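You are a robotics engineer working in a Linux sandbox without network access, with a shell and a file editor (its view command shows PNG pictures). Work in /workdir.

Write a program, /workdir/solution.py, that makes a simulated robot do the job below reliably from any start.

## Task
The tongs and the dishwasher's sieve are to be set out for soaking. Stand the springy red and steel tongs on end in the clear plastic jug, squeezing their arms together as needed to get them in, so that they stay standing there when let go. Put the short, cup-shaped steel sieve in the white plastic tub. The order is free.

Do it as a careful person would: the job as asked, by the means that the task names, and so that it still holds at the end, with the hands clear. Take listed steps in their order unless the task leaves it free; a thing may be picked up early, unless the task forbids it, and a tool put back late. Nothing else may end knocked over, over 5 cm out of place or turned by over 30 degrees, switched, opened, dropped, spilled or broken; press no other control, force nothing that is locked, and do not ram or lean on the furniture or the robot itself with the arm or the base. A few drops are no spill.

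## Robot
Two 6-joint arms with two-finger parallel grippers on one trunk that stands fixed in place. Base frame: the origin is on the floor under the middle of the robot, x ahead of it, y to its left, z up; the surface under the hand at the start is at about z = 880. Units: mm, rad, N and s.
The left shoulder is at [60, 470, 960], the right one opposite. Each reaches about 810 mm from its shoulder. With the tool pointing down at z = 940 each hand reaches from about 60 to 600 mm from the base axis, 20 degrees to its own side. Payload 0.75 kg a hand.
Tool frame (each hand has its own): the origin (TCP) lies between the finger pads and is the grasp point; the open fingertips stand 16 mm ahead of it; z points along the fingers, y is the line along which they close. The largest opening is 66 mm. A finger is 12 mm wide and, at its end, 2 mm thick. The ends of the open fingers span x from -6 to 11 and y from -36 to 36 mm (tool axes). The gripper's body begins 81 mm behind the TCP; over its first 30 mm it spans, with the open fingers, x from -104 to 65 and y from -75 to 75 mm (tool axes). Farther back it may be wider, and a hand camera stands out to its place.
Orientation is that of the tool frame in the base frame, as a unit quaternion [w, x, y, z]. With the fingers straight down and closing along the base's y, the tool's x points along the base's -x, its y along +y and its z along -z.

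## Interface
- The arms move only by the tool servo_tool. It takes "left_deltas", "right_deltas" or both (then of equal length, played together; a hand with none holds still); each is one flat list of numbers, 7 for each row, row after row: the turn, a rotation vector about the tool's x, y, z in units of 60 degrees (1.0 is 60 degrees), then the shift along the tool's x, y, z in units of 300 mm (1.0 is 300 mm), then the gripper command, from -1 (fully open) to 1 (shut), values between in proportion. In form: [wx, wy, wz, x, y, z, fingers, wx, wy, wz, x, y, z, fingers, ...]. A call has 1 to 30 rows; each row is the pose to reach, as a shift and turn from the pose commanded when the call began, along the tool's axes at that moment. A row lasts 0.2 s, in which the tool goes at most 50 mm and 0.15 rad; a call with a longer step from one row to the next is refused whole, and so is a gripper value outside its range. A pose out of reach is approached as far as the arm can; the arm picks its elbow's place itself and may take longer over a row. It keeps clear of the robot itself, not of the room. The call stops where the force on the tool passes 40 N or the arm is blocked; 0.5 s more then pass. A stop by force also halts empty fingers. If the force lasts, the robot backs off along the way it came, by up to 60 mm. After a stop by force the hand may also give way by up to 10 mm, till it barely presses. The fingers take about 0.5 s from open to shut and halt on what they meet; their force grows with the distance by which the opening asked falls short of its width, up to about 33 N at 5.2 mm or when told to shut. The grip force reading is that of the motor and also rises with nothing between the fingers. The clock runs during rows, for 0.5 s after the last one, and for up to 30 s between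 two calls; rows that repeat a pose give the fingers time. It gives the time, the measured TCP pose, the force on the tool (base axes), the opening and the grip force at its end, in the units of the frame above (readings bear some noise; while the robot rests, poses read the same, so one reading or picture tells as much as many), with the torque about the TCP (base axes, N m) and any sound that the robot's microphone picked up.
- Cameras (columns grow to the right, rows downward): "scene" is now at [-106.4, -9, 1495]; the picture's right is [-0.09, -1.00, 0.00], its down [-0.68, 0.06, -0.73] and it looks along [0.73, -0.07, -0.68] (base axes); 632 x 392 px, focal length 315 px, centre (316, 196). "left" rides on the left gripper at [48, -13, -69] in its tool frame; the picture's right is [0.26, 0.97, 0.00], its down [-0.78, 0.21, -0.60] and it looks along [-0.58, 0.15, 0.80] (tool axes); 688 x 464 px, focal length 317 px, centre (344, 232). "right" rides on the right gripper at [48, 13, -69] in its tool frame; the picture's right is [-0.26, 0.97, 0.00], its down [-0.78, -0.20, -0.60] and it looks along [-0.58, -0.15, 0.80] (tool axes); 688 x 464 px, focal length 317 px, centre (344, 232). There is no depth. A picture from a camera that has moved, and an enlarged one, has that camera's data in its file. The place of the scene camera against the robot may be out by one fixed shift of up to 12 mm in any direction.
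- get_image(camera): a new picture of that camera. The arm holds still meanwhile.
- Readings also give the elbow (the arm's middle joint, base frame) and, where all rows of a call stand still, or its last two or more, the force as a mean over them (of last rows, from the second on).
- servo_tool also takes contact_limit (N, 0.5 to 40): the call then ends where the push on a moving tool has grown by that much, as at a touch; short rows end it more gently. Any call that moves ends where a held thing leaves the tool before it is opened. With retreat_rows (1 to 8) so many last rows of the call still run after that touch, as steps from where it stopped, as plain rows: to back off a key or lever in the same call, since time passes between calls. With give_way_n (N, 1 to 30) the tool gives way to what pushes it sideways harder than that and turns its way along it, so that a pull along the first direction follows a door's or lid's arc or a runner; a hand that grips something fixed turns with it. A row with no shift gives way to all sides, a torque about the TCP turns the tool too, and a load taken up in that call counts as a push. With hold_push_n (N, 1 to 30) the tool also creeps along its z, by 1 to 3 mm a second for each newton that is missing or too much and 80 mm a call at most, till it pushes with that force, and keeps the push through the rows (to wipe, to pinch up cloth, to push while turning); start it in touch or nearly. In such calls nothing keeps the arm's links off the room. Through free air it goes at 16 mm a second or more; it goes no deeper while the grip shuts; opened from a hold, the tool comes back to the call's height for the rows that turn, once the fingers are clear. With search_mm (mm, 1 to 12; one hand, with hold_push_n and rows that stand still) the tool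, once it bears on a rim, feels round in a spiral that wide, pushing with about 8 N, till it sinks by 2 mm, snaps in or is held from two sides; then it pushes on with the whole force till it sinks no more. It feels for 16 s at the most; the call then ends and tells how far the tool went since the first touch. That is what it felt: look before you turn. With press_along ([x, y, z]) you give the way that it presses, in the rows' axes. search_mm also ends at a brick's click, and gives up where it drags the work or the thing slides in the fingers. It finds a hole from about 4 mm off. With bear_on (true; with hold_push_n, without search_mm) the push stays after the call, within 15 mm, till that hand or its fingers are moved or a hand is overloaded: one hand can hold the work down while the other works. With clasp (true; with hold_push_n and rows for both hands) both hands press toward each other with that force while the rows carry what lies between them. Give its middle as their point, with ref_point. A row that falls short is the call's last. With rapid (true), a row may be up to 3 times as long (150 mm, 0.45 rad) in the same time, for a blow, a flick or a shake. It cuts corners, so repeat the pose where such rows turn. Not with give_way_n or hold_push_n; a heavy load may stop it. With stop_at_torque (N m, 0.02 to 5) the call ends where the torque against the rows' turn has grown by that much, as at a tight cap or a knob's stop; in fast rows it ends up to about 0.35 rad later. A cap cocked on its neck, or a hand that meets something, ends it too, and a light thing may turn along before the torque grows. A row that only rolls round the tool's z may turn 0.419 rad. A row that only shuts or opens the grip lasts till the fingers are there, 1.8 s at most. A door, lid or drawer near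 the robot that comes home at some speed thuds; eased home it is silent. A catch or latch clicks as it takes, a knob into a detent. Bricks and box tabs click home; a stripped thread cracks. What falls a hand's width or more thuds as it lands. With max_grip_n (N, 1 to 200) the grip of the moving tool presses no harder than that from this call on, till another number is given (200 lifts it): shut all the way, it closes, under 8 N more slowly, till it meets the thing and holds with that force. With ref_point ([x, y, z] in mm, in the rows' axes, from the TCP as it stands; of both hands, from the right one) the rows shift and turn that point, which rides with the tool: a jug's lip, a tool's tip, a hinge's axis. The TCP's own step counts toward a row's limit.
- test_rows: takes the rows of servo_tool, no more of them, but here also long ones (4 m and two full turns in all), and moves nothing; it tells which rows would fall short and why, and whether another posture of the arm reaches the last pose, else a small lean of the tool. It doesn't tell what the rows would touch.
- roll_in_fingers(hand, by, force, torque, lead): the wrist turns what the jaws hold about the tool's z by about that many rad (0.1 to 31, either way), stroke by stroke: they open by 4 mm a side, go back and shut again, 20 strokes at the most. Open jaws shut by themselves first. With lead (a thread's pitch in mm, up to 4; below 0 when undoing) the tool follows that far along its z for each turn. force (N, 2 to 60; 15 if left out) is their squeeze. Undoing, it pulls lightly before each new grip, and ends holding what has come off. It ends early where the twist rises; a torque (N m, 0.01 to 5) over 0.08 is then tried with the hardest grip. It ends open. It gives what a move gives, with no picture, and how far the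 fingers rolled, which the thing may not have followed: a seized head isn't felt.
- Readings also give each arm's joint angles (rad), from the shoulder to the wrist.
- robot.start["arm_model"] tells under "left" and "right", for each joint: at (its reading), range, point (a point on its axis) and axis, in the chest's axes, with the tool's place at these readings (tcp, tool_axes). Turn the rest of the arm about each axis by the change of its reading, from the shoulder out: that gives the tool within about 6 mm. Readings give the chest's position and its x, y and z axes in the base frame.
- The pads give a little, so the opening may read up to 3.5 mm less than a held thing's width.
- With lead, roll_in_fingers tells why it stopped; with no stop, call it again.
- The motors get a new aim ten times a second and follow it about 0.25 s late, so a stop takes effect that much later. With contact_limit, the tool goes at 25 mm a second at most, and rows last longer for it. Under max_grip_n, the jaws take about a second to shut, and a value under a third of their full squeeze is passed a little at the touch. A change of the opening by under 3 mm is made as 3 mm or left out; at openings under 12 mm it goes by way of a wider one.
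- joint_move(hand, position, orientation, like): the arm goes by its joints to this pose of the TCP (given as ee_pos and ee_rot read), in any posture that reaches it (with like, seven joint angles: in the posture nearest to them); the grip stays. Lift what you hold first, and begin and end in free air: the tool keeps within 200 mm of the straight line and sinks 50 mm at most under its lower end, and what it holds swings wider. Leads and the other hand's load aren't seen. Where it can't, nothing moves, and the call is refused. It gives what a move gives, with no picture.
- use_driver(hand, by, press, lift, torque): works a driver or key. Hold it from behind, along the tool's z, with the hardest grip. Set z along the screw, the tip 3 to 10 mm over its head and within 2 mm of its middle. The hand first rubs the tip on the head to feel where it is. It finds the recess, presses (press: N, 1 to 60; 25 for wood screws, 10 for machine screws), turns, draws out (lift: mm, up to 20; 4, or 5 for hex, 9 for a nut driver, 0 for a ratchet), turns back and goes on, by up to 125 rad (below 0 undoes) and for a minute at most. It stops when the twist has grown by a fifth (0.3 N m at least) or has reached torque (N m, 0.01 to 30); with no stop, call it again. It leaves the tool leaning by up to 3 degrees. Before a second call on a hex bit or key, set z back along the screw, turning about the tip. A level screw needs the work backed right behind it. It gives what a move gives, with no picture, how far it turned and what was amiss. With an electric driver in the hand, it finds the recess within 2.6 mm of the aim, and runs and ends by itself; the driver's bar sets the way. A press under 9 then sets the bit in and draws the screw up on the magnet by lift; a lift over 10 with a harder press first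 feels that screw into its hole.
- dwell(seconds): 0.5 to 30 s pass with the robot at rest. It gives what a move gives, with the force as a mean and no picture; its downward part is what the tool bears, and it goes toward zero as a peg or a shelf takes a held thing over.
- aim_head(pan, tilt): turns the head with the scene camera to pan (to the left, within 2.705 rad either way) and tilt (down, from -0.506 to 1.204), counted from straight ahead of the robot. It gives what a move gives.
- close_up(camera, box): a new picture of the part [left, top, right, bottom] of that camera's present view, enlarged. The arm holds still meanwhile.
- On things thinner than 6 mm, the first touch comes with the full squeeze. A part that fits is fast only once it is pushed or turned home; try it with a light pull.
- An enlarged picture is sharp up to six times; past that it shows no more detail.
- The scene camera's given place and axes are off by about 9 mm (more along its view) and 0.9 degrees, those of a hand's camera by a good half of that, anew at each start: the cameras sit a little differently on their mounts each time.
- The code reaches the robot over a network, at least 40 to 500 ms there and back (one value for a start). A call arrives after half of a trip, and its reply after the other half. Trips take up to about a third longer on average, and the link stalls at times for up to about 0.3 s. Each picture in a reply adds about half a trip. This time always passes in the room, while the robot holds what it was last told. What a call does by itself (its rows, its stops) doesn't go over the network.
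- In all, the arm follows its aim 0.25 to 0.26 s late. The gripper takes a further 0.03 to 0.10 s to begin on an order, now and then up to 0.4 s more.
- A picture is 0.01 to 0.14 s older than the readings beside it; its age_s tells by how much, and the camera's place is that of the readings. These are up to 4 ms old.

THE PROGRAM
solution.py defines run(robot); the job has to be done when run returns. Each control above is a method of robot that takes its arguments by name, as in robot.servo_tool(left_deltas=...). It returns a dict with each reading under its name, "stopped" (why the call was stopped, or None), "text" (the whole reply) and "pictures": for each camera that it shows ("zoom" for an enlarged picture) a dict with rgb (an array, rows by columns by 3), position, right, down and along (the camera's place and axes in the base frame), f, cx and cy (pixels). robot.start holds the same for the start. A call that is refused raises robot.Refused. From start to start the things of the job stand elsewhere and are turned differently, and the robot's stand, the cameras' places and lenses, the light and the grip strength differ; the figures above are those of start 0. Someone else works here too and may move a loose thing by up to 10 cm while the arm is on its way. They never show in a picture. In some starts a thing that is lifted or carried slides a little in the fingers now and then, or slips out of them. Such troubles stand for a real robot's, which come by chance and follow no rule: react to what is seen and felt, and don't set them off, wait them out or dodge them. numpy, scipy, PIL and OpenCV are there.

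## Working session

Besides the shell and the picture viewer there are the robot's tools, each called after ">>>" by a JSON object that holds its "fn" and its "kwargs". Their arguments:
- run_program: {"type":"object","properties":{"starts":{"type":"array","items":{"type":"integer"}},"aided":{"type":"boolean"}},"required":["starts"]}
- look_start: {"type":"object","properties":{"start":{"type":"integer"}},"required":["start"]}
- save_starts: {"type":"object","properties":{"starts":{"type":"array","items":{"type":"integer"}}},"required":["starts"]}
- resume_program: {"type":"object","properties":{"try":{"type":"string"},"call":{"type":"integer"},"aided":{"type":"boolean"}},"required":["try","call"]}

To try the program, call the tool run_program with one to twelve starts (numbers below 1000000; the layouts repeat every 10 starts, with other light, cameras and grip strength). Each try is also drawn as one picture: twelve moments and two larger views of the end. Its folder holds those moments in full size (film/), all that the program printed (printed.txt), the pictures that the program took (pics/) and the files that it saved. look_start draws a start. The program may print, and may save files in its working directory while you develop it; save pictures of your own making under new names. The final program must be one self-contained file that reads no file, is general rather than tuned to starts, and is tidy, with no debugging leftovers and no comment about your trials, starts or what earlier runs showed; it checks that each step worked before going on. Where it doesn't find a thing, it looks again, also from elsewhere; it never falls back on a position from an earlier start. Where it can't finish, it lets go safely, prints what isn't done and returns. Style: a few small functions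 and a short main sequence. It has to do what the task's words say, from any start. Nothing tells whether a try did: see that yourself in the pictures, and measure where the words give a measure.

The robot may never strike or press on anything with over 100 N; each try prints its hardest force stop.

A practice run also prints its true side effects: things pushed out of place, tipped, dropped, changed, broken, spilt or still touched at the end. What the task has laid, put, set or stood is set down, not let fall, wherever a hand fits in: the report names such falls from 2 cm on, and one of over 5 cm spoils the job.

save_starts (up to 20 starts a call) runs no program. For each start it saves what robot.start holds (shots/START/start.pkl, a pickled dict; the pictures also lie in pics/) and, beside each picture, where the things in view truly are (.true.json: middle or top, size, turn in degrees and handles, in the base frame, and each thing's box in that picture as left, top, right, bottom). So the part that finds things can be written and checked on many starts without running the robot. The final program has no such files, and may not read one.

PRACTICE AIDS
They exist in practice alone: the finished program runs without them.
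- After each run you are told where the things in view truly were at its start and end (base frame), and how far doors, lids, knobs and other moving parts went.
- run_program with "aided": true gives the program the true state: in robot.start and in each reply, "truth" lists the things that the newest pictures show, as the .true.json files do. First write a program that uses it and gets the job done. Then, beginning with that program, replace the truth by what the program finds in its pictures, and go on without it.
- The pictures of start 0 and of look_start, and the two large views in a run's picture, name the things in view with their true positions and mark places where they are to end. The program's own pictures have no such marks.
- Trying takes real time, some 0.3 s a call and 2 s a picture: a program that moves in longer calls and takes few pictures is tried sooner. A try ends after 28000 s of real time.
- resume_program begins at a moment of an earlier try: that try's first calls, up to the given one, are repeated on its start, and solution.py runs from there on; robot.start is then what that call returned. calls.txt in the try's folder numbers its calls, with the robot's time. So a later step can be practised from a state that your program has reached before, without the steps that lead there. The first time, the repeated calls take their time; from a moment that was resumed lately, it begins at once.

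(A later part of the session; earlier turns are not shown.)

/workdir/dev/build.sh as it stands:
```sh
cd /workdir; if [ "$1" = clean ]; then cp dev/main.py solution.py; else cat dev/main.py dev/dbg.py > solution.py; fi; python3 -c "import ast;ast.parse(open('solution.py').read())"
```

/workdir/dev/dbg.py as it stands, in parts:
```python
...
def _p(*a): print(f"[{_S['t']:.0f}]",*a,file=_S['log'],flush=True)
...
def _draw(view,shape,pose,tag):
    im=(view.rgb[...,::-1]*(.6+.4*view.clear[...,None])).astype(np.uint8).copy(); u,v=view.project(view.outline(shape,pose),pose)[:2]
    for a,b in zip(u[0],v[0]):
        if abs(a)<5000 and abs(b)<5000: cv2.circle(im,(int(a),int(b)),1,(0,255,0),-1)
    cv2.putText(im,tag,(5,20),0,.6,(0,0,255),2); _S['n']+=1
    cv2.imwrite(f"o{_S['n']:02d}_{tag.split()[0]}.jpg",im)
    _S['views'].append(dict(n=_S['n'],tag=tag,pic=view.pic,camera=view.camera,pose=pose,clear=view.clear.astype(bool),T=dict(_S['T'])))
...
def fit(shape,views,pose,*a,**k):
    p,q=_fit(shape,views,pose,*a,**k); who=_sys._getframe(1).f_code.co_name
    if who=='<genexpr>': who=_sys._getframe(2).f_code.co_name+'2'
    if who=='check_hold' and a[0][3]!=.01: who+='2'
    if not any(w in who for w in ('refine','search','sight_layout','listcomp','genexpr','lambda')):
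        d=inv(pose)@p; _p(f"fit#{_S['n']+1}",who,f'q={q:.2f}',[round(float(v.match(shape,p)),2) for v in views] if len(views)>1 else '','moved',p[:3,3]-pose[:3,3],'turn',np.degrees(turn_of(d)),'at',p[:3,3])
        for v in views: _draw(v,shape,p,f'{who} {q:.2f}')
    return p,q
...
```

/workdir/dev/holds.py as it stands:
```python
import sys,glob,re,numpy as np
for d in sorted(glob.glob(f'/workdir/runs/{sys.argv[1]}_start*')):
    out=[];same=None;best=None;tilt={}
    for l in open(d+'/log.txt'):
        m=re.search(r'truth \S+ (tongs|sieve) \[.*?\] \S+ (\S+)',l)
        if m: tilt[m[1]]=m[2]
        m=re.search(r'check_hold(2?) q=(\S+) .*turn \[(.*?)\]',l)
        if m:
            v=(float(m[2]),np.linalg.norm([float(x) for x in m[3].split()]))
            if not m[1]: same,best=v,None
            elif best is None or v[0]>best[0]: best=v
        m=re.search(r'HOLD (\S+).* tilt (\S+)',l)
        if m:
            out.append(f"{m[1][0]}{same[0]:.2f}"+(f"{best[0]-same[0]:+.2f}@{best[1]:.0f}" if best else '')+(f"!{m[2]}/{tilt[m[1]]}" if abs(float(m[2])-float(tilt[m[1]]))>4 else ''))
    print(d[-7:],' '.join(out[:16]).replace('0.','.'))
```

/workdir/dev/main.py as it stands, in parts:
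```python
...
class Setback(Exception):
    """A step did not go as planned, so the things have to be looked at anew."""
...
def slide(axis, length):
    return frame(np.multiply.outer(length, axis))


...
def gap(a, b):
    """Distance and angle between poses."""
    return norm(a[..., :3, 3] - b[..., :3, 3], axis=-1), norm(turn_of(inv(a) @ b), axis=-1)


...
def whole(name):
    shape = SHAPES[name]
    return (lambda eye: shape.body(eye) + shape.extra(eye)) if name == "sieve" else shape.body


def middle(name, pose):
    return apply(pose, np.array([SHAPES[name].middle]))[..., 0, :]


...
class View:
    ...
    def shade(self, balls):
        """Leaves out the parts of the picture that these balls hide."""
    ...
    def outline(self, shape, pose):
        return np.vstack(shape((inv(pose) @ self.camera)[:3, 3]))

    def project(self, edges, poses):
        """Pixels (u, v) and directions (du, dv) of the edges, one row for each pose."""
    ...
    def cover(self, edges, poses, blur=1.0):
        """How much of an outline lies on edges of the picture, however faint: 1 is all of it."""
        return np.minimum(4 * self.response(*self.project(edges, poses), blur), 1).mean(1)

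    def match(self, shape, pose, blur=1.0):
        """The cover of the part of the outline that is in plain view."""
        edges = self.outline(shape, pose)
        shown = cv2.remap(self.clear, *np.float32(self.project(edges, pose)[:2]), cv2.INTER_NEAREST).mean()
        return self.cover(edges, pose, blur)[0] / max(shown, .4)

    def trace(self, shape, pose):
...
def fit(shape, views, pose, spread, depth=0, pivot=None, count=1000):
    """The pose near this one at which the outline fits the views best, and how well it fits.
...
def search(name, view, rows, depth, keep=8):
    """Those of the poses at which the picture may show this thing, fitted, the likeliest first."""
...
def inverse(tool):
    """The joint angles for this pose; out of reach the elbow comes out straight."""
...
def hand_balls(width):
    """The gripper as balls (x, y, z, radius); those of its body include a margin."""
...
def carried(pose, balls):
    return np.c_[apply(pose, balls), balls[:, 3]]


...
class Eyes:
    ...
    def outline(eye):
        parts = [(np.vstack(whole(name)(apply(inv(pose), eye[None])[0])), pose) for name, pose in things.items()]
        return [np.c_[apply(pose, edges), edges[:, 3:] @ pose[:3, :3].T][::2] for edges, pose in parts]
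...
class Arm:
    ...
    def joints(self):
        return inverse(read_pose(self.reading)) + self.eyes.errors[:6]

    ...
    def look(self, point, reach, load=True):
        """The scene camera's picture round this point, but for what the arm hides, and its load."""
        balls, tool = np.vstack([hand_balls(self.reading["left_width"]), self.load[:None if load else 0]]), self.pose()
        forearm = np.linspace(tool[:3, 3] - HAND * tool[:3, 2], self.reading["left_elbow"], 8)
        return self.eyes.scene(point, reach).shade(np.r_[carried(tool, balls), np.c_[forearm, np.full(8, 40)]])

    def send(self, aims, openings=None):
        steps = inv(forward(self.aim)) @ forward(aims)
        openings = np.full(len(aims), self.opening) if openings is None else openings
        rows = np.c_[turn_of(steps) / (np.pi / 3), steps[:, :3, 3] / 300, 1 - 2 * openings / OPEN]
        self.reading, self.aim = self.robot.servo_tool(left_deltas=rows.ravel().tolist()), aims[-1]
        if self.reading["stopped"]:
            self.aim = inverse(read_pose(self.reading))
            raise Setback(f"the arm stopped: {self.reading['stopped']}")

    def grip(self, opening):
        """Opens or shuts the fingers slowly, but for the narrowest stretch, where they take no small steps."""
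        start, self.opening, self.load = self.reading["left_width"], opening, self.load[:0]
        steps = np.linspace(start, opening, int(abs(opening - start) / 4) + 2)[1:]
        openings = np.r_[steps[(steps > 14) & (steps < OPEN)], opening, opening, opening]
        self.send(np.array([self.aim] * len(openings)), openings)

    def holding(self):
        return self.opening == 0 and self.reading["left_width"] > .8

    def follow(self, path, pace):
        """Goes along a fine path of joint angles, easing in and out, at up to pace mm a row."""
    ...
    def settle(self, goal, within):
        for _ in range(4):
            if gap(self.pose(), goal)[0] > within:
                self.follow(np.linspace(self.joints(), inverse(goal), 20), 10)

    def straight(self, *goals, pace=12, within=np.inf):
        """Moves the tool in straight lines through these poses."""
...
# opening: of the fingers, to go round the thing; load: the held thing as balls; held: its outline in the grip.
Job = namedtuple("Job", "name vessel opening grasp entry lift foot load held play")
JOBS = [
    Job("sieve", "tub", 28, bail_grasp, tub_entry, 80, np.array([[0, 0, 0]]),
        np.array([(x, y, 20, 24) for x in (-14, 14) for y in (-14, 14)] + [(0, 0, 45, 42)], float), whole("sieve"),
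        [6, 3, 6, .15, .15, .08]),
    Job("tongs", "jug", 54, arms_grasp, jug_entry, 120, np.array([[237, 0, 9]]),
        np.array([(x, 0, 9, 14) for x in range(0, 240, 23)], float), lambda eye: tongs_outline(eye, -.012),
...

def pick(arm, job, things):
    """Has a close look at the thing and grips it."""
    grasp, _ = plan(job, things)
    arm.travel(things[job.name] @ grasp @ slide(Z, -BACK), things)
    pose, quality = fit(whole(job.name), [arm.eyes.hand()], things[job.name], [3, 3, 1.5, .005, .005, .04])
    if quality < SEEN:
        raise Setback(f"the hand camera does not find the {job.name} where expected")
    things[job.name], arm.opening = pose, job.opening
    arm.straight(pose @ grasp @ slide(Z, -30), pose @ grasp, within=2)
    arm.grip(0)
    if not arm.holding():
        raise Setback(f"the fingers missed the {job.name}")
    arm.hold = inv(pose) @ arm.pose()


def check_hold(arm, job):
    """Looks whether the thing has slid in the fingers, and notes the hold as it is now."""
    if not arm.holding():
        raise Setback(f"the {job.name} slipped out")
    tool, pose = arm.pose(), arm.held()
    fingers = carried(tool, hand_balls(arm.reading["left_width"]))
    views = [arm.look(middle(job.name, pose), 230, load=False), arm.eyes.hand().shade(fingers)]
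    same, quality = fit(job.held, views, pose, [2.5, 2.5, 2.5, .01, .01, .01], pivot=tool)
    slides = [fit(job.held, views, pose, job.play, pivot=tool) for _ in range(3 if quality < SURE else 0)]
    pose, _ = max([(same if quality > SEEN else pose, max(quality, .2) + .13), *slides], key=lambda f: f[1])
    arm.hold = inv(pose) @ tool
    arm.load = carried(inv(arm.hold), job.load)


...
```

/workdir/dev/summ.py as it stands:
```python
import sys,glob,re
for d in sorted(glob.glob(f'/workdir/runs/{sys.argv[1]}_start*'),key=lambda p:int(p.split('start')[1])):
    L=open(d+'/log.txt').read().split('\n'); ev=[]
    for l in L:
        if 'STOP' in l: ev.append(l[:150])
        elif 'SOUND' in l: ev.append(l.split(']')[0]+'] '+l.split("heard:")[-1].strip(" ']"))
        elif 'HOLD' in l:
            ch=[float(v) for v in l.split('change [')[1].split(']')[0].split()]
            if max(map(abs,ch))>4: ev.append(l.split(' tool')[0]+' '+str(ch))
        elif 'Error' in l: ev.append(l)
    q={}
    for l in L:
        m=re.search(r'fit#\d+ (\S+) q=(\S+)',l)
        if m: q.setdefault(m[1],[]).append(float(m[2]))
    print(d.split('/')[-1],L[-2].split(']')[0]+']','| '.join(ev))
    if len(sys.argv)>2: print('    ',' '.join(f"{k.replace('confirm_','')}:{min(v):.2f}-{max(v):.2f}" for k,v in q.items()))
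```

```bash
cd /workdir; python3 dev/summ.py 011; python3 dev/holds.py 011; f(){ grep -v '^\[[0-9]*\] \(adjust\|fit#[0-9]* check_hold2\)' runs/011_start$1/log.txt | cut -c1-170 | awk -F'[][]' -v a=$2 -v b=$3 '$2>=a && $2<=b'; }; echo 44; f 44 110 215
```

```text
011_start30 [190] [136] thud
011_start31 [202] [101] HOLD sieve [6.0, -0.2, -1.1]| [148] thud
011_start32 [236] [181] thud
011_start33 [212] [154] thud
011_start34 [202] [86] HOLD sieve [-7.6, -0.1, -2.9]| [127] STOP call 70 stopped in row 6 (left hand): the held thing left the tool; the commanded pose is now the measured one [-0.7, -1.6, -0.1] [0.691, 0| [154] thud
011_start35 [360] [196] STOP call 123 stopped in row 7 (left hand): the force on the tool passed its limit at 40 N (the readings are from after the stop); the commanded| [220] STOP call 143 stopped in row 4 (left hand): the force on the tool passed its limit at 40 N (the readings are from after the stop); the commanded| [250] STOP call 172 stopped in row 3 (left hand): the force on the tool passed its limit at 40 N (the readings are from after the stop); the commanded| [308] thud| [311] HOLD tongs [0.5, 23.9, 1.5]
011_start36 [214] [115] HOLD sieve [-2.5, 10.6, -4.6]| [161] thud| [184] HOLD tongs [0.6, -5.0, 0.4]
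011_start37 [207] [156] thud
011_start38 [204] [153] thud
011_start39 [215] [102] HOLD sieve [7.5, 14.8, 2.4]| [118] HOLD sieve [-3.1, 4.4, 6.1]| [162] thud
011_start44 [622] [169] HOLD tongs [-0.1, 17.2, 0.4]| [206] HOLD tongs [1.2, 14.3, -0.0]| [239] HOLD tongs [0.9, 10.6, 2.4]| [314] STOP call 169 stopped in row 22 (left hand): the force on the tool passed its limit at 40 N (the readings are from after the stop); the commande
011_start47 [198] [148] thud
start30 s.67+.02@5 s.65-.02@2 s.71-.05@2 s.70+.00@2 t.82 t.67+.07@2 t.60+.03@1 t.57-.01@2
start31 s.51+.09@7 s.46+.25@6 s.62-.07@2!4/9 s.47+.11@5!2/7 t.80 t.63-.16@17 t.52+.07@1 t.50+.01@2
start32 s.48-.01@1 s.65-.02@2 s.58-.02@1 s.71-.02@1 t.81 t.65+.00@1 t.59+.00@0 t.51+.03@2
start33 s.59+.19@5 s.65+.09@4 s.66+.04@5 s.71+.02@2 t.79 t.81 t.78 t.68+.06@1
start34 s.54+.09@10 s.39+.18@8 s.48+.02@1!5/10 s.57-.01@2!3/8 t.81 t.63+.00@1 t.55-.10@13 t.53-.01@2
start35 s.71-.04@2 s.61+.07@3 s.61+.04@3 s.67+.00@1 t.32+.05@4 t.21+.07@15 t.20+.07@13 t.23+.04@11 t.20+.05@14 t.28-.01@8 t.21+.05@9 t.23+.03@9 t.21+.10@9 t.27+.06@7 t.16+.14@5!107/101 t.24+.06@7!106/100
start36 s.44+.36@12 s.77 s.79 s.84 t.77 t.53+.31@5 t.82 t.79
start37 s.70+.00@2 s.63+.06@3 s.65+.08@3 s.73+.01@1 t.90 t.81 t.80 t.80
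start38 s.07+.28@2 s.25+.05@3 s.19+.12@3 s.34-.11@8 t.77 t.87 t.75-.01@1 t.72+.00@0
start39 s.74-.10@6 s.32+.34@17 s.64+.02@5 s.70+.04@2 s.66+.01@3 s.61+.18@8 t.78 t.66+.05@2 t.58+.04@2 t.51+.04@12
start44 s.60+.04@7 s.50+.10@7 s.50+.12@8 s.58+.08@5 t.40+.07@1 t.23+.13@17!115/98 t.36+.00@0!115/98 t.35+.01@2!115/99 t.26+.24@2!112/99 t.21+.34@14 t.36+.14@4!126/120 t.49-.01@1!123/117 t.32+.10@2!115/109 t.20+.02@30!107/116 t.10+.25@11 t.42+.13@3
start47 s.72+.03@3 s.59+.05@3 s.58+.00@1 s.67+.07@7 t.73-.30@44 t.78 t.78 t.72+.00@0
44
[114]    truth tank sieve [644.0, 115.0, 917.0] -65.0 0 [872.0, 961.0]
[114] straight calls 56-56 miss [-0.  -1.9  0.5] 0.4deg at [640.5 126.7 953.4] w 2.8 gf 33.5 F [-24.3, 10.1, -0.8]
[116] grip calls 57-57  at [641.  126.4 950.6] w 27.7 gf 0.0 F [-0.4, 0.6, 3.4]
[120] straight calls 58-58 miss [ 0.5 -0.1 -4. ] 0.6deg at [ 615.   181.4 1043.2] w 27.7 gf 0.1 F [22.8, -6.7, 1.5]
[129] travel calls 59-60 miss [0.  1.4 1. ] 0.5deg at [ 300.   431.4 1151. ] w 65.7 gf 0.0 F [10.9, -2.9, 7.6]
[129] fit#53 confirm_tub q=0.99 moved [-0.7  0.   0.7] at [640.2 130.1 869.4]
[129] fit#54 confirm_sieve q=0.69 moved [-2.8  1.7 -0.1] at [637.7 130.3 871.1]
[129] fit#55 confirm_sieve q=0.70 moved [-2.9 -0.6  0.6] at [640.3 131.  869. ]
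[129] fit#56 confirm_sieve q=0.69 moved [-3.8 -0.7  0.5] at [642.2 131.2 867.5]
[129] fit#57 confirm_sieve q=0.51 moved [ 0.8  0.1 -0.4] at [549.6 -99.9 869. ]
[129] fit#58 confirm_jug q=0.81 moved [-0.5 -0.1 -0. ] at [465.8  60.4 868. ]
[129] fit#59 confirm_tongs q=0.90 moved [-0.1  0.  -2.3] at [344.1 228.3 865.7]
[141] travel calls 69-69 miss [-3.3 -1.3 -2.4] 0.4deg at [341.2 194.  962.1] w 65.7 gf 0.0 F [0.3, 1.1, 5.9]
[141] fit#60 pick q=0.91  moved [-2.2  3.9 -0.2] turn [-0.   0.   0.1] at [342.  232.2 867.8]
[145]    truth serving tongs [364.0, 90.0, 877.0] -93.0 1 [867.0, 887.0]
[145] straight calls 71-71 miss [ 0.8 -0.4  0.4] 0.2deg at [343.4 173.5 888.8] w 53.7 gf 0.1 F [2.0, -0.1, 6.2]
[149]    truth serving tongs [355.0, 91.0, 877.0] -84.0 1 [867.0, 887.0]
[149] grip calls 72-72  at [343.7 172.7 887.8] w 4.1 gf 33.5 F [-1.5, 2.2, 4.3]
[153]    truth serving tongs [356.0, 91.0, 985.0] -84.0 1 [975.0, 996.0]
[153]    truth dosing jug [468.0, 52.0, 938.0] 168.0 0 [868.0, 1008.0]
[153] straight calls 73-73 miss [ 0.3  0.1 -3. ] 0.4deg at [344.  172.8 996.1] w 4.1 gf 32.9 F [0.4, -1.9, -9.4]
[153] fit#61 check_hold q=0.40 [0.47, 0.32] moved [ 3.7 -2.3  0.9] turn [0.3 0.1 0. ] at [346.  230.1 977.5]
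[153] HOLD tongs tool in thing [59.5  1.1 20. ] change [0. 0. 0.] thing mid [343.5 117.4 984.6] tilt 0
[162]    truth serving tongs [385.0, 79.0, 1118.0] -113.0 60 [1045.0, 1191.0]
[169]    truth serving tongs [448.0, 50.0, 1139.0] -71.0 98 [1014.0, 1263.0]
[169] travel calls 76-77 miss [-1.9 -0.2 -1.4] 0.6deg at [ 431.8   78.2 1208.6] w 4.1 gf 33.2 F [-4.0, 6.0, -2.0]
[169] fit#69 check_hold q=0.23 [0.18, 0.27] moved [ 0.5 -2.6  0.8] turn [ 0.  -0.5  0.2] at [ 442.6   70.2 1271.1]
[169] HOLD tongs tool in thing [58.6  0.1 35.4] change [-0.1 17.2  0.4] thing mid [ 472.8   53.6 1168.8] tilt 115
[169] fit#77 confirm_jug q=0.10 moved [ 2.8 -0.2 -0.1] at [468.6  60.2 867.9]
[169] fit#78 confirm_jug q=0.63 moved [-0.   0.  -0.7] at [483.   63.  867.4]
[169] fit#79 confirm_jug q=0.52 moved [ 1.3 -1.2  0.5] at [545.8 -85.1 868.1]
[169] fit#80 confirm_jug q=0.51 moved [-3.1  0.   0.1] at [548.3 -85.2 867. ]
[175] straight calls 85-85 miss [-0.3 -0.8 -1. ] 0.0deg at [ 431.5   77.4 1207.6] w 4.1 gf 32.7 F [-2.4, 5.3, -0.5]
[175] fit#81 check_hold q=0.36 [0.52, 0.2] moved [ 1.  -0.5 -0.3] turn [-0.1 -0.3 -0. ] at [ 438.8   73.4 1275.5]
[175] HOLD tongs tool in thing [58.6  0.1 35.4] change [-0.  0. -0.] thing mid [ 472.5   52.8 1167.8] tilt 115
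[180]    truth serving tongs [413.0, 84.0, 1129.0] -73.0 98 [1005.0, 1254.0]
[185]    truth serving tongs [415.0, 85.0, 1129.0] -74.0 99 [1005.0, 1253.0]
[186] travel calls 88-92 miss [-1.6  1.9  9. ] 0.9deg at [ 397.5  113.9 1196.3] w 4.2 gf 33.1 F [-10.2, 10.5, 14.5]
[186] fit#89 check_hold q=0.35 [0.52, 0.19] moved [-0.6  0.9 -0.2] turn [ 0.  -0.5 -0.3] at [ 403.3  111.5 1264.2]
[186] HOLD tongs tool in thing [58.6  0.1 35.4] change [-0. -0.  0.] thing mid [ 438.9   89.9 1156.4] tilt 115
[186]    truth serving tongs [414.0, 83.0, 1129.0] -70.0 99 [1005.0, 1253.0]
[186] fit#97 confirm_jug q=0.68 moved [ 0.8 -0.2  0.1] at [483.7  62.7 867.5]
[186] fit#98 confirm_jug q=0.65 moved [-1.  -0.3  0.1] at [484.1  62.6 867.3]
[186] fit#99 confirm_jug q=0.51 moved [-0.8 -1.   0.5] at [545.2 -85.1 868.6]
[186] fit#100 confirm_jug q=0.53 moved [-2.8  0.1 -0.2] at [548.5 -85.2 866.8]
[196]    truth dosing jug [470.0, 52.0, 938.0] 168.0 0 [868.0, 1008.0]
[196] straight calls 100-101 miss [ 0.4 -2.  -4.9] 0.4deg at [ 409.6  104.  1113.2] w 4.3 gf 32.8 F [-5.2, 1.8, 26.3]
[196] fit#101 check_hold q=0.26 [0.17, 0.36] moved [-1.3 -2.5  0.5] turn [0.  0.2 0.6] at [ 418.7   95.6 1181.1]
[196] HOLD tongs tool in thing [65.3 -2.3 46.6] change [0.4 1.4 1.4] thing mid [ 454.    73.5 1081.7] tilt 112
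[196] fit#109 confirm_jug q=0.80 moved [ 0.6 -0.6  0.9] at [484.3  62.2 868.3]
[201]    truth serving tongs [398.0, 93.0, 1122.0] -53.0 110 [1002.0, 1242.0]
[203]    truth serving tongs [408.0, 95.0, 1120.0] -42.0 113 [1002.0, 1237.0]
[203]    truth dosing jug [486.0, 52.0, 938.0] 163.0 0 [868.0, 1008.0]
[203] straight calls 105-106 miss [ 3.4  1.6 -5.1] 0.9deg at [ 406.9  113.8 1102.6] w 4.1 gf 33.4 F [-8.3, 11.1, -1.7]
[206]    truth serving tongs [412.0, 89.0, 1060.0] -38.0 121 [949.0, 1171.0]
[206]    truth dosing jug [511.0, 39.0, 938.0] 162.0 0 [868.0, 1008.0]
[206] straight calls 107-107 miss [ 1.4  0.1 -0.6] 0.2deg at [ 413.7  107.2 1045.7] w 4.1 gf 32.7 F [1.3, 1.0, 5.4]
[206] fit#110 check_hold q=0.21 [0.2, 0.22] moved [-2.7  1.7  0.1] turn [-0.1 -0.2 -0. ] at [ 429.6   95.6 1122.7]
[206] HOLD tongs tool in thing [55.8 -5.4 27.4] change [ 1.2 14.3 -0. ] thing mid [ 452.    78.  1006.3] tilt 123
[206] fit#118 confirm_jug q=0.18 moved [-2.2 -1.7 -0.1] at [482.2  60.4 868.2]
[206] fit#119 confirm_jug q=0.82 moved [ 0.6 -0.5 -0.4] at [526.   47.3 866.7]
[206]    truth serving tongs [412.0, 90.0, 1058.0] -38.0 121 [947.0, 1169.0]
[206] fit#120 confirm_jug q=0.52 moved [-3.   0.   0.1] at [548.4 -85.2 867. ]
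[206] fit#121 confirm_jug q=0.52 moved [ 1.3 -1.5  0.7] at [545.8 -85.4 868.3]
[215]    truth serving tongs [413.0, 90.0, 1178.0] -39.0 120 [1066.0, 1289.0]
[215] straight calls 115-115 miss [ 0.4  1.3 -1.1] 0.4deg at [ 414.   108.4 1163.3] w 4.1 gf 32.6 F [2.6, -2.5, -8.4]
[215] fit#122 check_hold q=0.36 [0.46, 0.27] moved [-0.2 -3.   3.2] turn [0.  0.9 0.4] at [ 404.2  104.  1228.2]
[215] HOLD tongs tool in thing [62.6 -6.9 31. ] change [ 0.7  3.3 -1.3] thing mid [ 453.    78.5 1134. ] tilt 126
```

```bash
cd /workdir; f(){ grep -v '^\[[0-9]*\] \(adjust\|fit#[0-9]* check_hold2\)' runs/011_start$1/log.txt | cut -c1-150 | awk -F'[][]' -v a=$2 -v b=$3 '$2>=a && $2<=b'; }; echo 32; f 32 128 160 | grep -v confirm;  echo 34; f 34 116 140 | grep -v confirm; echo 35; f 35 128 255 | grep -v "confirm_jug q=0.[345]\|check_hold"
```

```text
32
[131] travel calls 65-65 miss [ 0.6 -0.8 -1.6] 0.4deg at [343.5 249.6 963.1] w 66.0 gf 0.0 F [3.5, -0.9, 7.7]
[131] fit#57 pick q=0.93  moved [-1.   2.3  0.3] turn [-0.   0.2 -0.4] at [342.2 286.3 868.3]
[134]    truth serving tongs [386.0, 149.0, 877.0] -92.0 1 [867.0, 887.0]
[137] straight calls 67-69 miss [-0.6 -0.1 -1.9] 0.2deg at [340.4 227.7 886.8] w 54.1 gf 0.0 F [10.8, -9.7, -3.6]
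[141] grip calls 70-70  at [340.4 228.5 887.5] w 0.0 gf 23.5 F [6.5, -5.3, -5.7]
[145]    truth serving tongs [388.0, 149.0, 877.0] -93.0 1 [867.0, 887.0]
[145] grip calls 71-71  at [340.2 229.7 887.2] w 66.0 gf 0.0 F [3.7, -1.4, -6.2]
[148] straight calls 72-72 miss [ 0.6  0.5 -1.7] 0.6deg at [ 341.   254.3 1006.8] w 66.0 gf 0.0 F [-0.8, -0.8, -10.1]
[155] travel calls 73-73 miss [-0.   2.3  1.3] 0.4deg at [ 300.   432.3 1151.3] w 66.0 gf 0.1 F [4.6, -0.9, -2.0]
34
[122] travel calls 67-67 miss [-2.  -4.6 -1.3] 0.5deg at [339.9 186.7 963.1] w 66.0 gf 0.0 F [0.1, 0.1, 6.5]
[122] fit#57 pick q=0.94  moved [-2.2  3.9 -1.6] turn [ 0.1  0.2 -0.2] at [339.6 228.2 866.4]
[125] straight calls 69-69 miss [-0.1 -0.2  1. ] 0.4deg at [339.4 169.7 887.8] w 54.1 gf 0.5 F [1.4, 2.7, 12.3]
[127]    truth serving tongs [338.0, 99.0, 877.0] -89.0 1 [867.0, 887.0]
[127] STOP call 70 stopped in row 6 (left hand): the held thing left the tool; the commanded pose is now the measured one [-0.7, -1.6, -0.1] [0.691, 0
[127] grip calls 70-70  at [339.  168.2 888.1] w 29.2 gf 1.3 F [-0.7, -1.6, -0.1]
[130]    truth serving tongs [335.0, 99.0, 877.0] -90.0 1 [867.0, 887.0]
[130] grip calls 71-71  at [339.6 168.5 888.3] w 65.7 gf 0.1 F [-0.6, 0.6, -0.3]
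[134] straight calls 72-72 miss [ 0.6  0.1 -1.1] 0.6deg at [ 339.9  194.2 1007.9] w 65.7 gf 0.1 F [1.5, -1.9, -7.6]
[140] travel calls 73-73 miss [-0.4  2.7  1. ] 0.5deg at [ 299.6  432.7 1151. ] w 65.7 gf 0.1 F [3.5, -2.2, -5.2]
35
[128]    truth serving tongs [357.0, 128.0, 877.0] -93.0 1 [867.0, 887.0]
[130] straight calls 68-70 miss [ 0.  -0.1  0. ] 0.2deg at [341.3 206.4 888. ] w 53.4 gf 0.0 F [-1.8, 0.3, -0.3]
[133]    truth serving tongs [361.0, 128.0, 877.0] -81.0 0 [868.0, 887.0]
[133]    truth dosing jug [466.0, 81.0, 938.0] 96.0 0 [868.0, 1008.0]
[133] grip calls 71-71  at [343.4 207.1 888.6] w 3.8 gf 33.7 F [-2.7, -0.2, 0.3]
[136]    truth serving tongs [361.0, 129.0, 985.0] -81.0 0 [976.0, 995.0]
[136] straight calls 72-72 miss [ 0.8  1.3 -3.5] 0.5deg at [344.2 208.4 997.2] w 3.8 gf 32.7 F [0.6, -0.3, -11.4]
[136] HOLD tongs tool in thing [57.9  2.1 21.1] change [ 0. -0.  0.] thing mid [341.2 151.5 984.5] tilt 1
[145]    truth serving tongs [399.0, 93.0, 1103.0] -111.0 59 [1032.0, 1175.0]
[151]    truth serving tongs [445.0, 59.0, 1130.0] -78.0 97 [1005.0, 1254.0]
[151] travel calls 75-76 miss [-1.3 -0.9  0.6] 0.5deg at [ 424.    74.6 1212.7] w 1.2 gf 33.3 F [-0.6, -1.7, 6.0]
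[151] HOLD tongs tool in thing [57.9  2.1 21.1] change [ 0. -0.  0.] thing mid [ 441.9   65.8 1157.8] tilt 98
[151] fit#74 confirm_jug q=0.83 moved [ 5.7  2.  -0.1] at [462.   60.6 867.9]
[155]    truth serving tongs [443.0, 60.0, 1050.0] -76.0 98 [925.0, 1174.0]
[155] straight calls 80-80 miss [-1.5 -1.9 -0.2] 0.6deg at [ 420.3   75.7 1136.8] w 1.2 gf 32.5 F [1.8, -1.4, 5.4]
[155] HOLD tongs tool in thing [57.9  2.1 21.1] change [-0.  0.  0.] thing mid [ 439.3   66.  1082.4] tilt 99
[155] fit#83 confirm_jug q=0.73 moved [-0.5 -0.   0.6] at [461.5  60.6 868.4]
[155]    truth serving tongs [443.0, 60.0, 1048.0] -76.0 98 [924.0, 1173.0]
[155] fit#84 confirm_jug q=0.71 moved [-0.2 -0.1  0.1] at [462.1  60.6 867.9]
[161]    truth serving tongs [443.0, 59.0, 995.0] -68.0 101 [871.0, 1119.0]
[161]    truth dosing jug [471.0, 84.0, 938.0] 98.0 0 [868.0, 1008.0]
[165] straight calls 88-92 miss [-1.5 -0.2 10. ] 1.4deg at [ 417.4   79.2 1080. ] w 1.2 gf 33.0 F [-5.5, 4.2, 27.0]
[165] HOLD tongs tool in thing [57.9  2.1 21.1] change [-0.  0. -0.] thing mid [ 438.5   67.8 1026.8] tilt 102
[165] fit#95 confirm_jug q=0.81 moved [ 6.2  3.  -0.6] at [467.7  63.6 867.8]
[171]    truth serving tongs [447.0, 59.0, 1106.0] -72.0 102 [982.0, 1229.0]
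[171]    truth dosing jug [476.0, 87.0, 938.0] 98.0 0 [868.0, 1008.0]
[171] straight calls 96-96 miss [ 3.9  2.9 -4.8] 2.3deg at [ 421.4   82.1 1190.7] w 1.2 gf 33.3 F [0.2, -1.5, -9.0]
[171] HOLD tongs tool in thing [57.9  2.1 21.1] change [-0.  0. -0.] thing mid [ 440.4   69.8 1136.9] tilt 101
[176]    truth serving tongs [440.0, 73.0, 1117.0] -62.0 104 [994.0, 1240.0]
[176] travel calls 99-99 miss [-1.2 -2.2 -0.2] 0.6deg at [ 409.9   94.9 1202.7] w 1.2 gf 33.2 F [-1.2, -2.4, 3.2]
[176] HOLD tongs tool in thing [57.9  2.1 21.1] change [ 0.  0. -0.] thing mid [ 435.    80.7 1151.9] tilt 108
[176] fit#112 confirm_jug q=0.80 moved [2.9 3.  1. ] at [470.6  66.6 868.9]
[180]    truth serving tongs [445.0, 73.0, 1043.0] -65.0 102 [920.0, 1167.0]
[180] straight calls 103-103 miss [-0.8 -0.5 -0.9] 0.3deg at [ 417.7   92.  1130.8] w 1.2 gf 33.1 F [2.0, -1.9, 7.0]
[180] HOLD tongs tool in thing [57.9  2.1 21.1] change [-0.  0. -0.] thing mid [ 441.1   79.3 1078.8] tilt 105
[180] fit#121 confirm_jug q=0.75 moved [ 0.5  0.1 -0.4] at [471.1  66.7 868.5]
[180] fit#122 confirm_jug q=0.74 moved [-0.5 -0.3 -0.6] at [472.   66.8 867.5]
[185]    truth serving tongs [451.0, 69.0, 995.0] -67.0 102 [871.0, 1119.0]
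[185]    truth dosing jug [480.0, 91.0, 938.0] 98.0 0 [868.0, 1008.0]
[191] straight calls 111-115 miss [-0.5  0.3 11.7] 1.3deg at [ 424.5   88.6 1079.8] w 1.2 gf 33.3 F [-8.0, 4.2, 33.0]
[191] HOLD tongs tool in thing [57.9  2.1 21.1] change [-0.  0.  0.] thing mid [ 447.2   75.8 1027.5] tilt 104
[191] fit#133 confirm_jug q=0.69 moved [ 6.3  3.6 -0.6] at [477.4  70.2 867.8]
[196]    truth serving tongs [453.0, 67.0, 995.0] -66.0 103 [872.0, 1118.0]
[196]    truth dosing jug [482.0, 91.0, 938.0] 98.0 0 [868.0, 1008.0]
[196] STOP call 123 stopped in row 7 (left hand): the force on the tool passed its limit at 40 N (the readings are from after the stop); the commanded
[196] straight calls 123-123 miss [-2.1  1.3 34.1] 3.7deg at [ 425.5   88.  1078.2] w 1.2 gf 33.1 F [-1.3, 1.5, -3.4]
[199]    truth serving tongs [451.0, 67.0, 1108.0] -64.0 103 [985.0, 1232.0]
[199] straight calls 124-124 miss [-1.6 -0.4 -0.1] 0.6deg at [ 423.9   87.6 1191.6] w 1.2 gf 33.1 F [-1.0, -1.0, -9.5]
[199] HOLD tongs tool in thing [57.9  2.1 21.1] change [0. 0. 0.] thing mid [ 447.7   74.2 1139.9] tilt 106
[205]    truth serving tongs [446.0, 85.0, 1119.0] -57.0 108 [998.0, 1240.0]
[205] travel calls 127-127 miss [-1.4 -1.3  1. ] 0.5deg at [ 411.9  109.4 1199.6] w 1.2 gf 33.1 F [0.4, -1.5, 5.0]
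[205] HOLD tongs tool in thing [57.9  2.1 21.1] change [-0. -0.  0.] thing mid [ 439.2   93.4 1150.5] tilt 111
[205] fit#153 confirm_jug q=0.78 moved [ 0.7  0.6 -0.1] at [478.1  70.8 867.7]
[209]    truth serving tongs [447.0, 85.0, 1039.0] -69.0 101 [915.0, 1163.0]
[209] straight calls 131-131 miss [-1.6 -0.6 -1.2] 0.4deg at [ 422.1  103.2 1128.1] w 1.2 gf 33.5 F [2.0, -1.7, 6.8]
[209] HOLD tongs tool in thing [57.9  2.1 21.1] change [-0. -0. -0.] thing mid [ 446.8   88.7 1077.2] tilt 107
[209] fit#162 confirm_jug q=0.62 moved [-0.2  0.   0.1] at [477.9  70.8 867.8]
[214]    truth serving tongs [453.0, 82.0, 996.0] -77.0 99 [871.0, 1120.0]
[214]    truth dosing jug [488.0, 92.0, 938.0] 101.0 0 [868.0, 1008.0]
[220]    truth serving tongs [455.0, 81.0, 996.0] -76.0 99 [872.0, 1120.0]
[220] STOP call 143 stopped in row 4 (left hand): the force on the tool passed its limit at 40 N (the readings are from after the stop); the commanded
[220] straight calls 139-143 miss [-0.3  0.3 11.8] 1.4deg at [ 432.8   97.8 1079. ] w 1.2 gf 33.2 F [-0.1, -2.8, -4.1]
[223]    truth serving tongs [452.0, 83.0, 1115.0] -73.0 100 [990.0, 1239.0]
[223] straight calls 144-144 miss [-3.7  2.3  4.8] 0.7deg at [ 429.   100.1 1197.3] w 1.2 gf 33.3 F [-0.4, -1.5, -9.9]
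[223] HOLD tongs tool in thing [57.9  2.1 21.1] change [ 0. -0.  0.] thing mid [ 452.6   86.1 1145.7] tilt 106
[228]    truth serving tongs [439.0, 92.0, 1121.0] -61.0 105 [998.0, 1243.0]
[230]    truth serving tongs [439.0, 93.0, 1117.0] -61.0 104 [995.0, 1240.0]
[230] travel calls 147-148 miss [-2.8  1.4  2.7] 0.5deg at [ 410.8  113.3 1201. ] w 1.2 gf 33.4 F [-8.2, 9.2, -2.8]
[230] HOLD tongs tool in thing [57.9  2.1 21.1] change [-0. -0.  0.] thing mid [ 438.6   96.7 1152.3] tilt 112
[230] fit#182 confirm_jug q=0.81 moved [ 8.4  1.2 -0.2] at [486.3  72.  867.7]
[234]    truth serving tongs [449.0, 89.0, 1043.0] -69.0 100 [919.0, 1167.0]
[234] straight calls 152-152 miss [ 0.5  0.8 -0.9] 0.4deg at [ 425.3  105.2 1128.6] w 1.2 gf 33.2 F [0.1, 2.5, 3.9]
[234] HOLD tongs tool in thing [57.9  2.1 21.1] change [-0.  0. -0.] thing mid [ 450.1   91.2 1077.6] tilt 107
[234]    truth serving tongs [449.0, 89.0, 1041.0] -69.0 100 [917.0, 1165.0]
[234] fit#191 confirm_jug q=0.67 moved [ 0.6  0.  -0.3] at [486.9  72.1 867.4]
[240]    truth serving tongs [454.0, 84.0, 996.0] -77.0 98 [871.0, 1120.0]
[240]    truth dosing jug [488.0, 94.0, 938.0] 105.0 0 [868.0, 1008.0]
[245] straight calls 160-164 miss [-0.4  0.5 13.1] 1.8deg at [ 434.5   98.  1080.8] w 1.2 gf 33.2 F [-12.5, 14.5, 32.4]
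[245] HOLD tongs tool in thing [57.9  2.1 21.1] change [ 0. -0.  0.] thing mid [ 457.7   84.4 1028.9] tilt 105
[245] fit#203 confirm_jug q=0.62 moved [ 0.6  1.7 -0.5] at [487.6  73.8 866.9]
[250]    truth serving tongs [456.0, 83.0, 996.0] -78.0 98 [872.0, 1120.0]
[250] STOP call 172 stopped in row 3 (left hand): the force on the tool passed its limit at 40 N (the readings are from after the stop); the commanded
[250] straight calls 172-172 miss [-3.7  2.5 36.8] 3.1deg at [ 435.    97.5 1081. ] w 1.2 gf 32.6 F [1.4, 0.8, -1.7]
[253]    truth serving tongs [453.0, 82.0, 1106.0] -81.0 98 [981.0, 1231.0]
[253] straight calls 173-173 miss [-1.8  0.2 -1.8] 0.6deg at [ 433.2   97.7 1190.7] w 1.2 gf 32.9 F [-1.2, -1.9, -9.9]
[253] HOLD tongs tool in thing [57.9  2.1 21.1] change [-0.  0. -0.] thing mid [ 455.9   84.2 1138.6] tilt 105
```

```bash
cd /workdir; python3 - <<'E'
import glob,re,numpy as np
M=[];W=[]
for d in sorted(glob.glob('runs/009_*')+glob.glob('runs/01[01]_*')):
    if d[-2:] in('35','44'): continue
    L=open(d+'/log.txt').read().split('\n')
    for i,l in enumerate(L):
        m=re.search(r'(travel|straight) calls (\d+)-(\d+) miss \[(.*?)\].* w (\S+)',l)
        if m and float(m[5])<20:
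            e=np.array(m[4].split(),float); M.append((round(np.linalg.norm(e),1),d[5:],m[1],int(m[3])-int(m[2]),e.tolist())); W.append(float(m[5]))
for m in sorted(M)[-12:]: print(m)
print(len(M),np.percentile([m[0] for m in M],[50,90,99])); print(sorted(set(W)))
E
```

```text
(np.float64(6.5), '011_start33', 'straight', 0, [1.5, 0.7, -6.3])
(np.float64(6.6), '009_start20', 'straight', 0, [0.2, -0.1, -6.6])
(np.float64(6.7), '009_start27', 'straight', 0, [0.7, 0.7, -6.6])
(np.float64(6.7), '011_start38', 'straight', 0, [-0.1, -0.8, 6.7])
(np.float64(6.8), '009_start27', 'straight', 0, [0.9, 0.4, 6.7])
(np.float64(6.8), '011_start30', 'straight', 0, [2.0, 0.8, -6.4])
(np.float64(7.2), '010_start27', 'straight', 0, [-0.2, 0.7, -7.2])
(np.float64(7.9), '011_start47', 'straight', 0, [1.1, 0.6, -7.8])
(np.float64(8.3), '011_start33', 'straight', 0, [-0.1, 0.8, -8.3])
(np.float64(8.5), '010_start29', 'straight', 0, [-2.0, -1.2, 8.2])
(np.float64(9.4), '010_start24', 'straight', 0, [0.9, -2.1, 9.1])
(np.float64(14.9), '009_start29', 'straight', 0, [-0.2, -0.4, 14.9])
311 [2.6  5.5  8.26]
[1.7, 1.9, 2.0, 2.1, 2.2, 2.3, 2.4, 2.7, 2.8, 2.9, 3.0, 3.1, 3.2, 3.3, 3.5, 3.6, 4.6, 4.7, 5.0, 5.1, 5.3, 16.0, 16.1, 16.2, 16.3, 16.4]
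```

```bash
cd /workdir; python3 - <<'E'
s=open('dev/main.py').read()
def rep(a,b):
    global s
    assert s.count(a)==1,(s.count(a),a)
    s=s.replace(a,b)
rep('''        edges = self.outline(shape, pose)
        shown = cv2.remap(self.clear, *np.float32(self.project(edges, pose)[:2]), cv2.INTER_NEAREST).mean()
        return self.cover(edges, pose, blur)[0] / max(shown, .4)
''','''        return self.cover(self.outline(shape, pose), pose, blur)[0] / max(self.shown(shape, pose), .4)
''')
rep('''    def match(self''','''    def shown(self, shape, pose):
        """The share of the outline that is in plain view."""
        pixels = np.float32(self.project(self.outline(shape, pose), pose)[:2])
        return cv2.remap(self.clear, *pixels, cv2.INTER_NEAREST).mean()

    def match(self''')
rep('''    def send(self''','''    def look_at_fingers(self, point):
        """Both cameras' pictures of a thing in or before the fingers."""
        hand = carried(self.pose(), hand_balls(self.reading["left_width"]))
        return [self.look(point, 230, load=False), self.eyes.hand().shade(hand)]

    def send(self''')
rep('''    fingers = carried(tool, hand_balls(arm.reading["left_width"]))
    views = [arm.look(middle(job.name, pose), 230, load=False), arm.eyes.hand().shade(fingers)]
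''','''    views = arm.look_at_fingers(middle(job.name, pose))
''')
rep('''    arm.straight(pose @ grasp @ slide(Z, -30), pose @ grasp, within=2)
    arm.grip(0)
    if not arm.holding():
        raise Setback(f"the fingers missed the {job.name}")
''','''    for back, within in ((30, 6), (0, 2)):
        arm.straight(pose @ grasp @ slide(Z, -back), within=within)
        check_place(arm, job.name, pose)
    arm.grip(0)
    if not job.widths[0] < arm.reading["left_width"] < job.widths[1]:
        arm.grip(job.opening)
        raise Setback(f"the fingers did not shut on the {job.name} as they should")
''')
rep('''def pick(arm, job, things):''','''def check_place(arm, name, pose):
    """Looks whether the thing still lies there, as far as the hand lets it be seen."""
    shape, views = whole(name), arm.look_at_fingers(middle(name, pose))
    pose, _ = fit(shape, views, pose, [1.5, 1.5, 1.5, .003, .003, .01], count=400)
    lacking = sum(.5 * view.shown(shape, pose) - view.cover(view.outline(shape, pose), pose, 1.4)[0] for view in views)
    if lacking > .2:
        raise Setback(f"someone has moved the {name}")


def pick(arm, job, things):''')
rep('"name vessel opening grasp','"name vessel opening widths grasp')
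rep('"tub", 28, bail','"tub", 28, (.8, 6.5), bail')
rep('"jug", 54, arms','"jug", 54, (12, 20), arms')
rep('''        for _ in range(4):
            if gap(self.pose(), goal)[0] > within:
                self.follow(np.linspace(self.joints(), inverse(goal), 20), 10)
''','''        for _ in range(3):
            if gap(self.pose(), goal)[0] > within:
                self.follow(np.linspace(self.joints(), inverse(goal), 20), 10)
        if gap(self.pose(), goal)[0] > within + 4:
            raise Setback("the hand does not get to its place")
''')
open('dev/main.py','w').write(s)
d=open('dev/dbg.py').read()
d=d.replace("        for v in views: _draw(","        if who=='check_place': _p('PLACE',[(round(float(v.shown(shape,p)),2),round(float(v.cover(v.outline(shape,p),p,1.4)[0]),2)) for v in views])\n        for v in views: _draw(")
open('dev/dbg.py','w').write(d)
E
sh dev/build.sh
```

```text
(no output)
```

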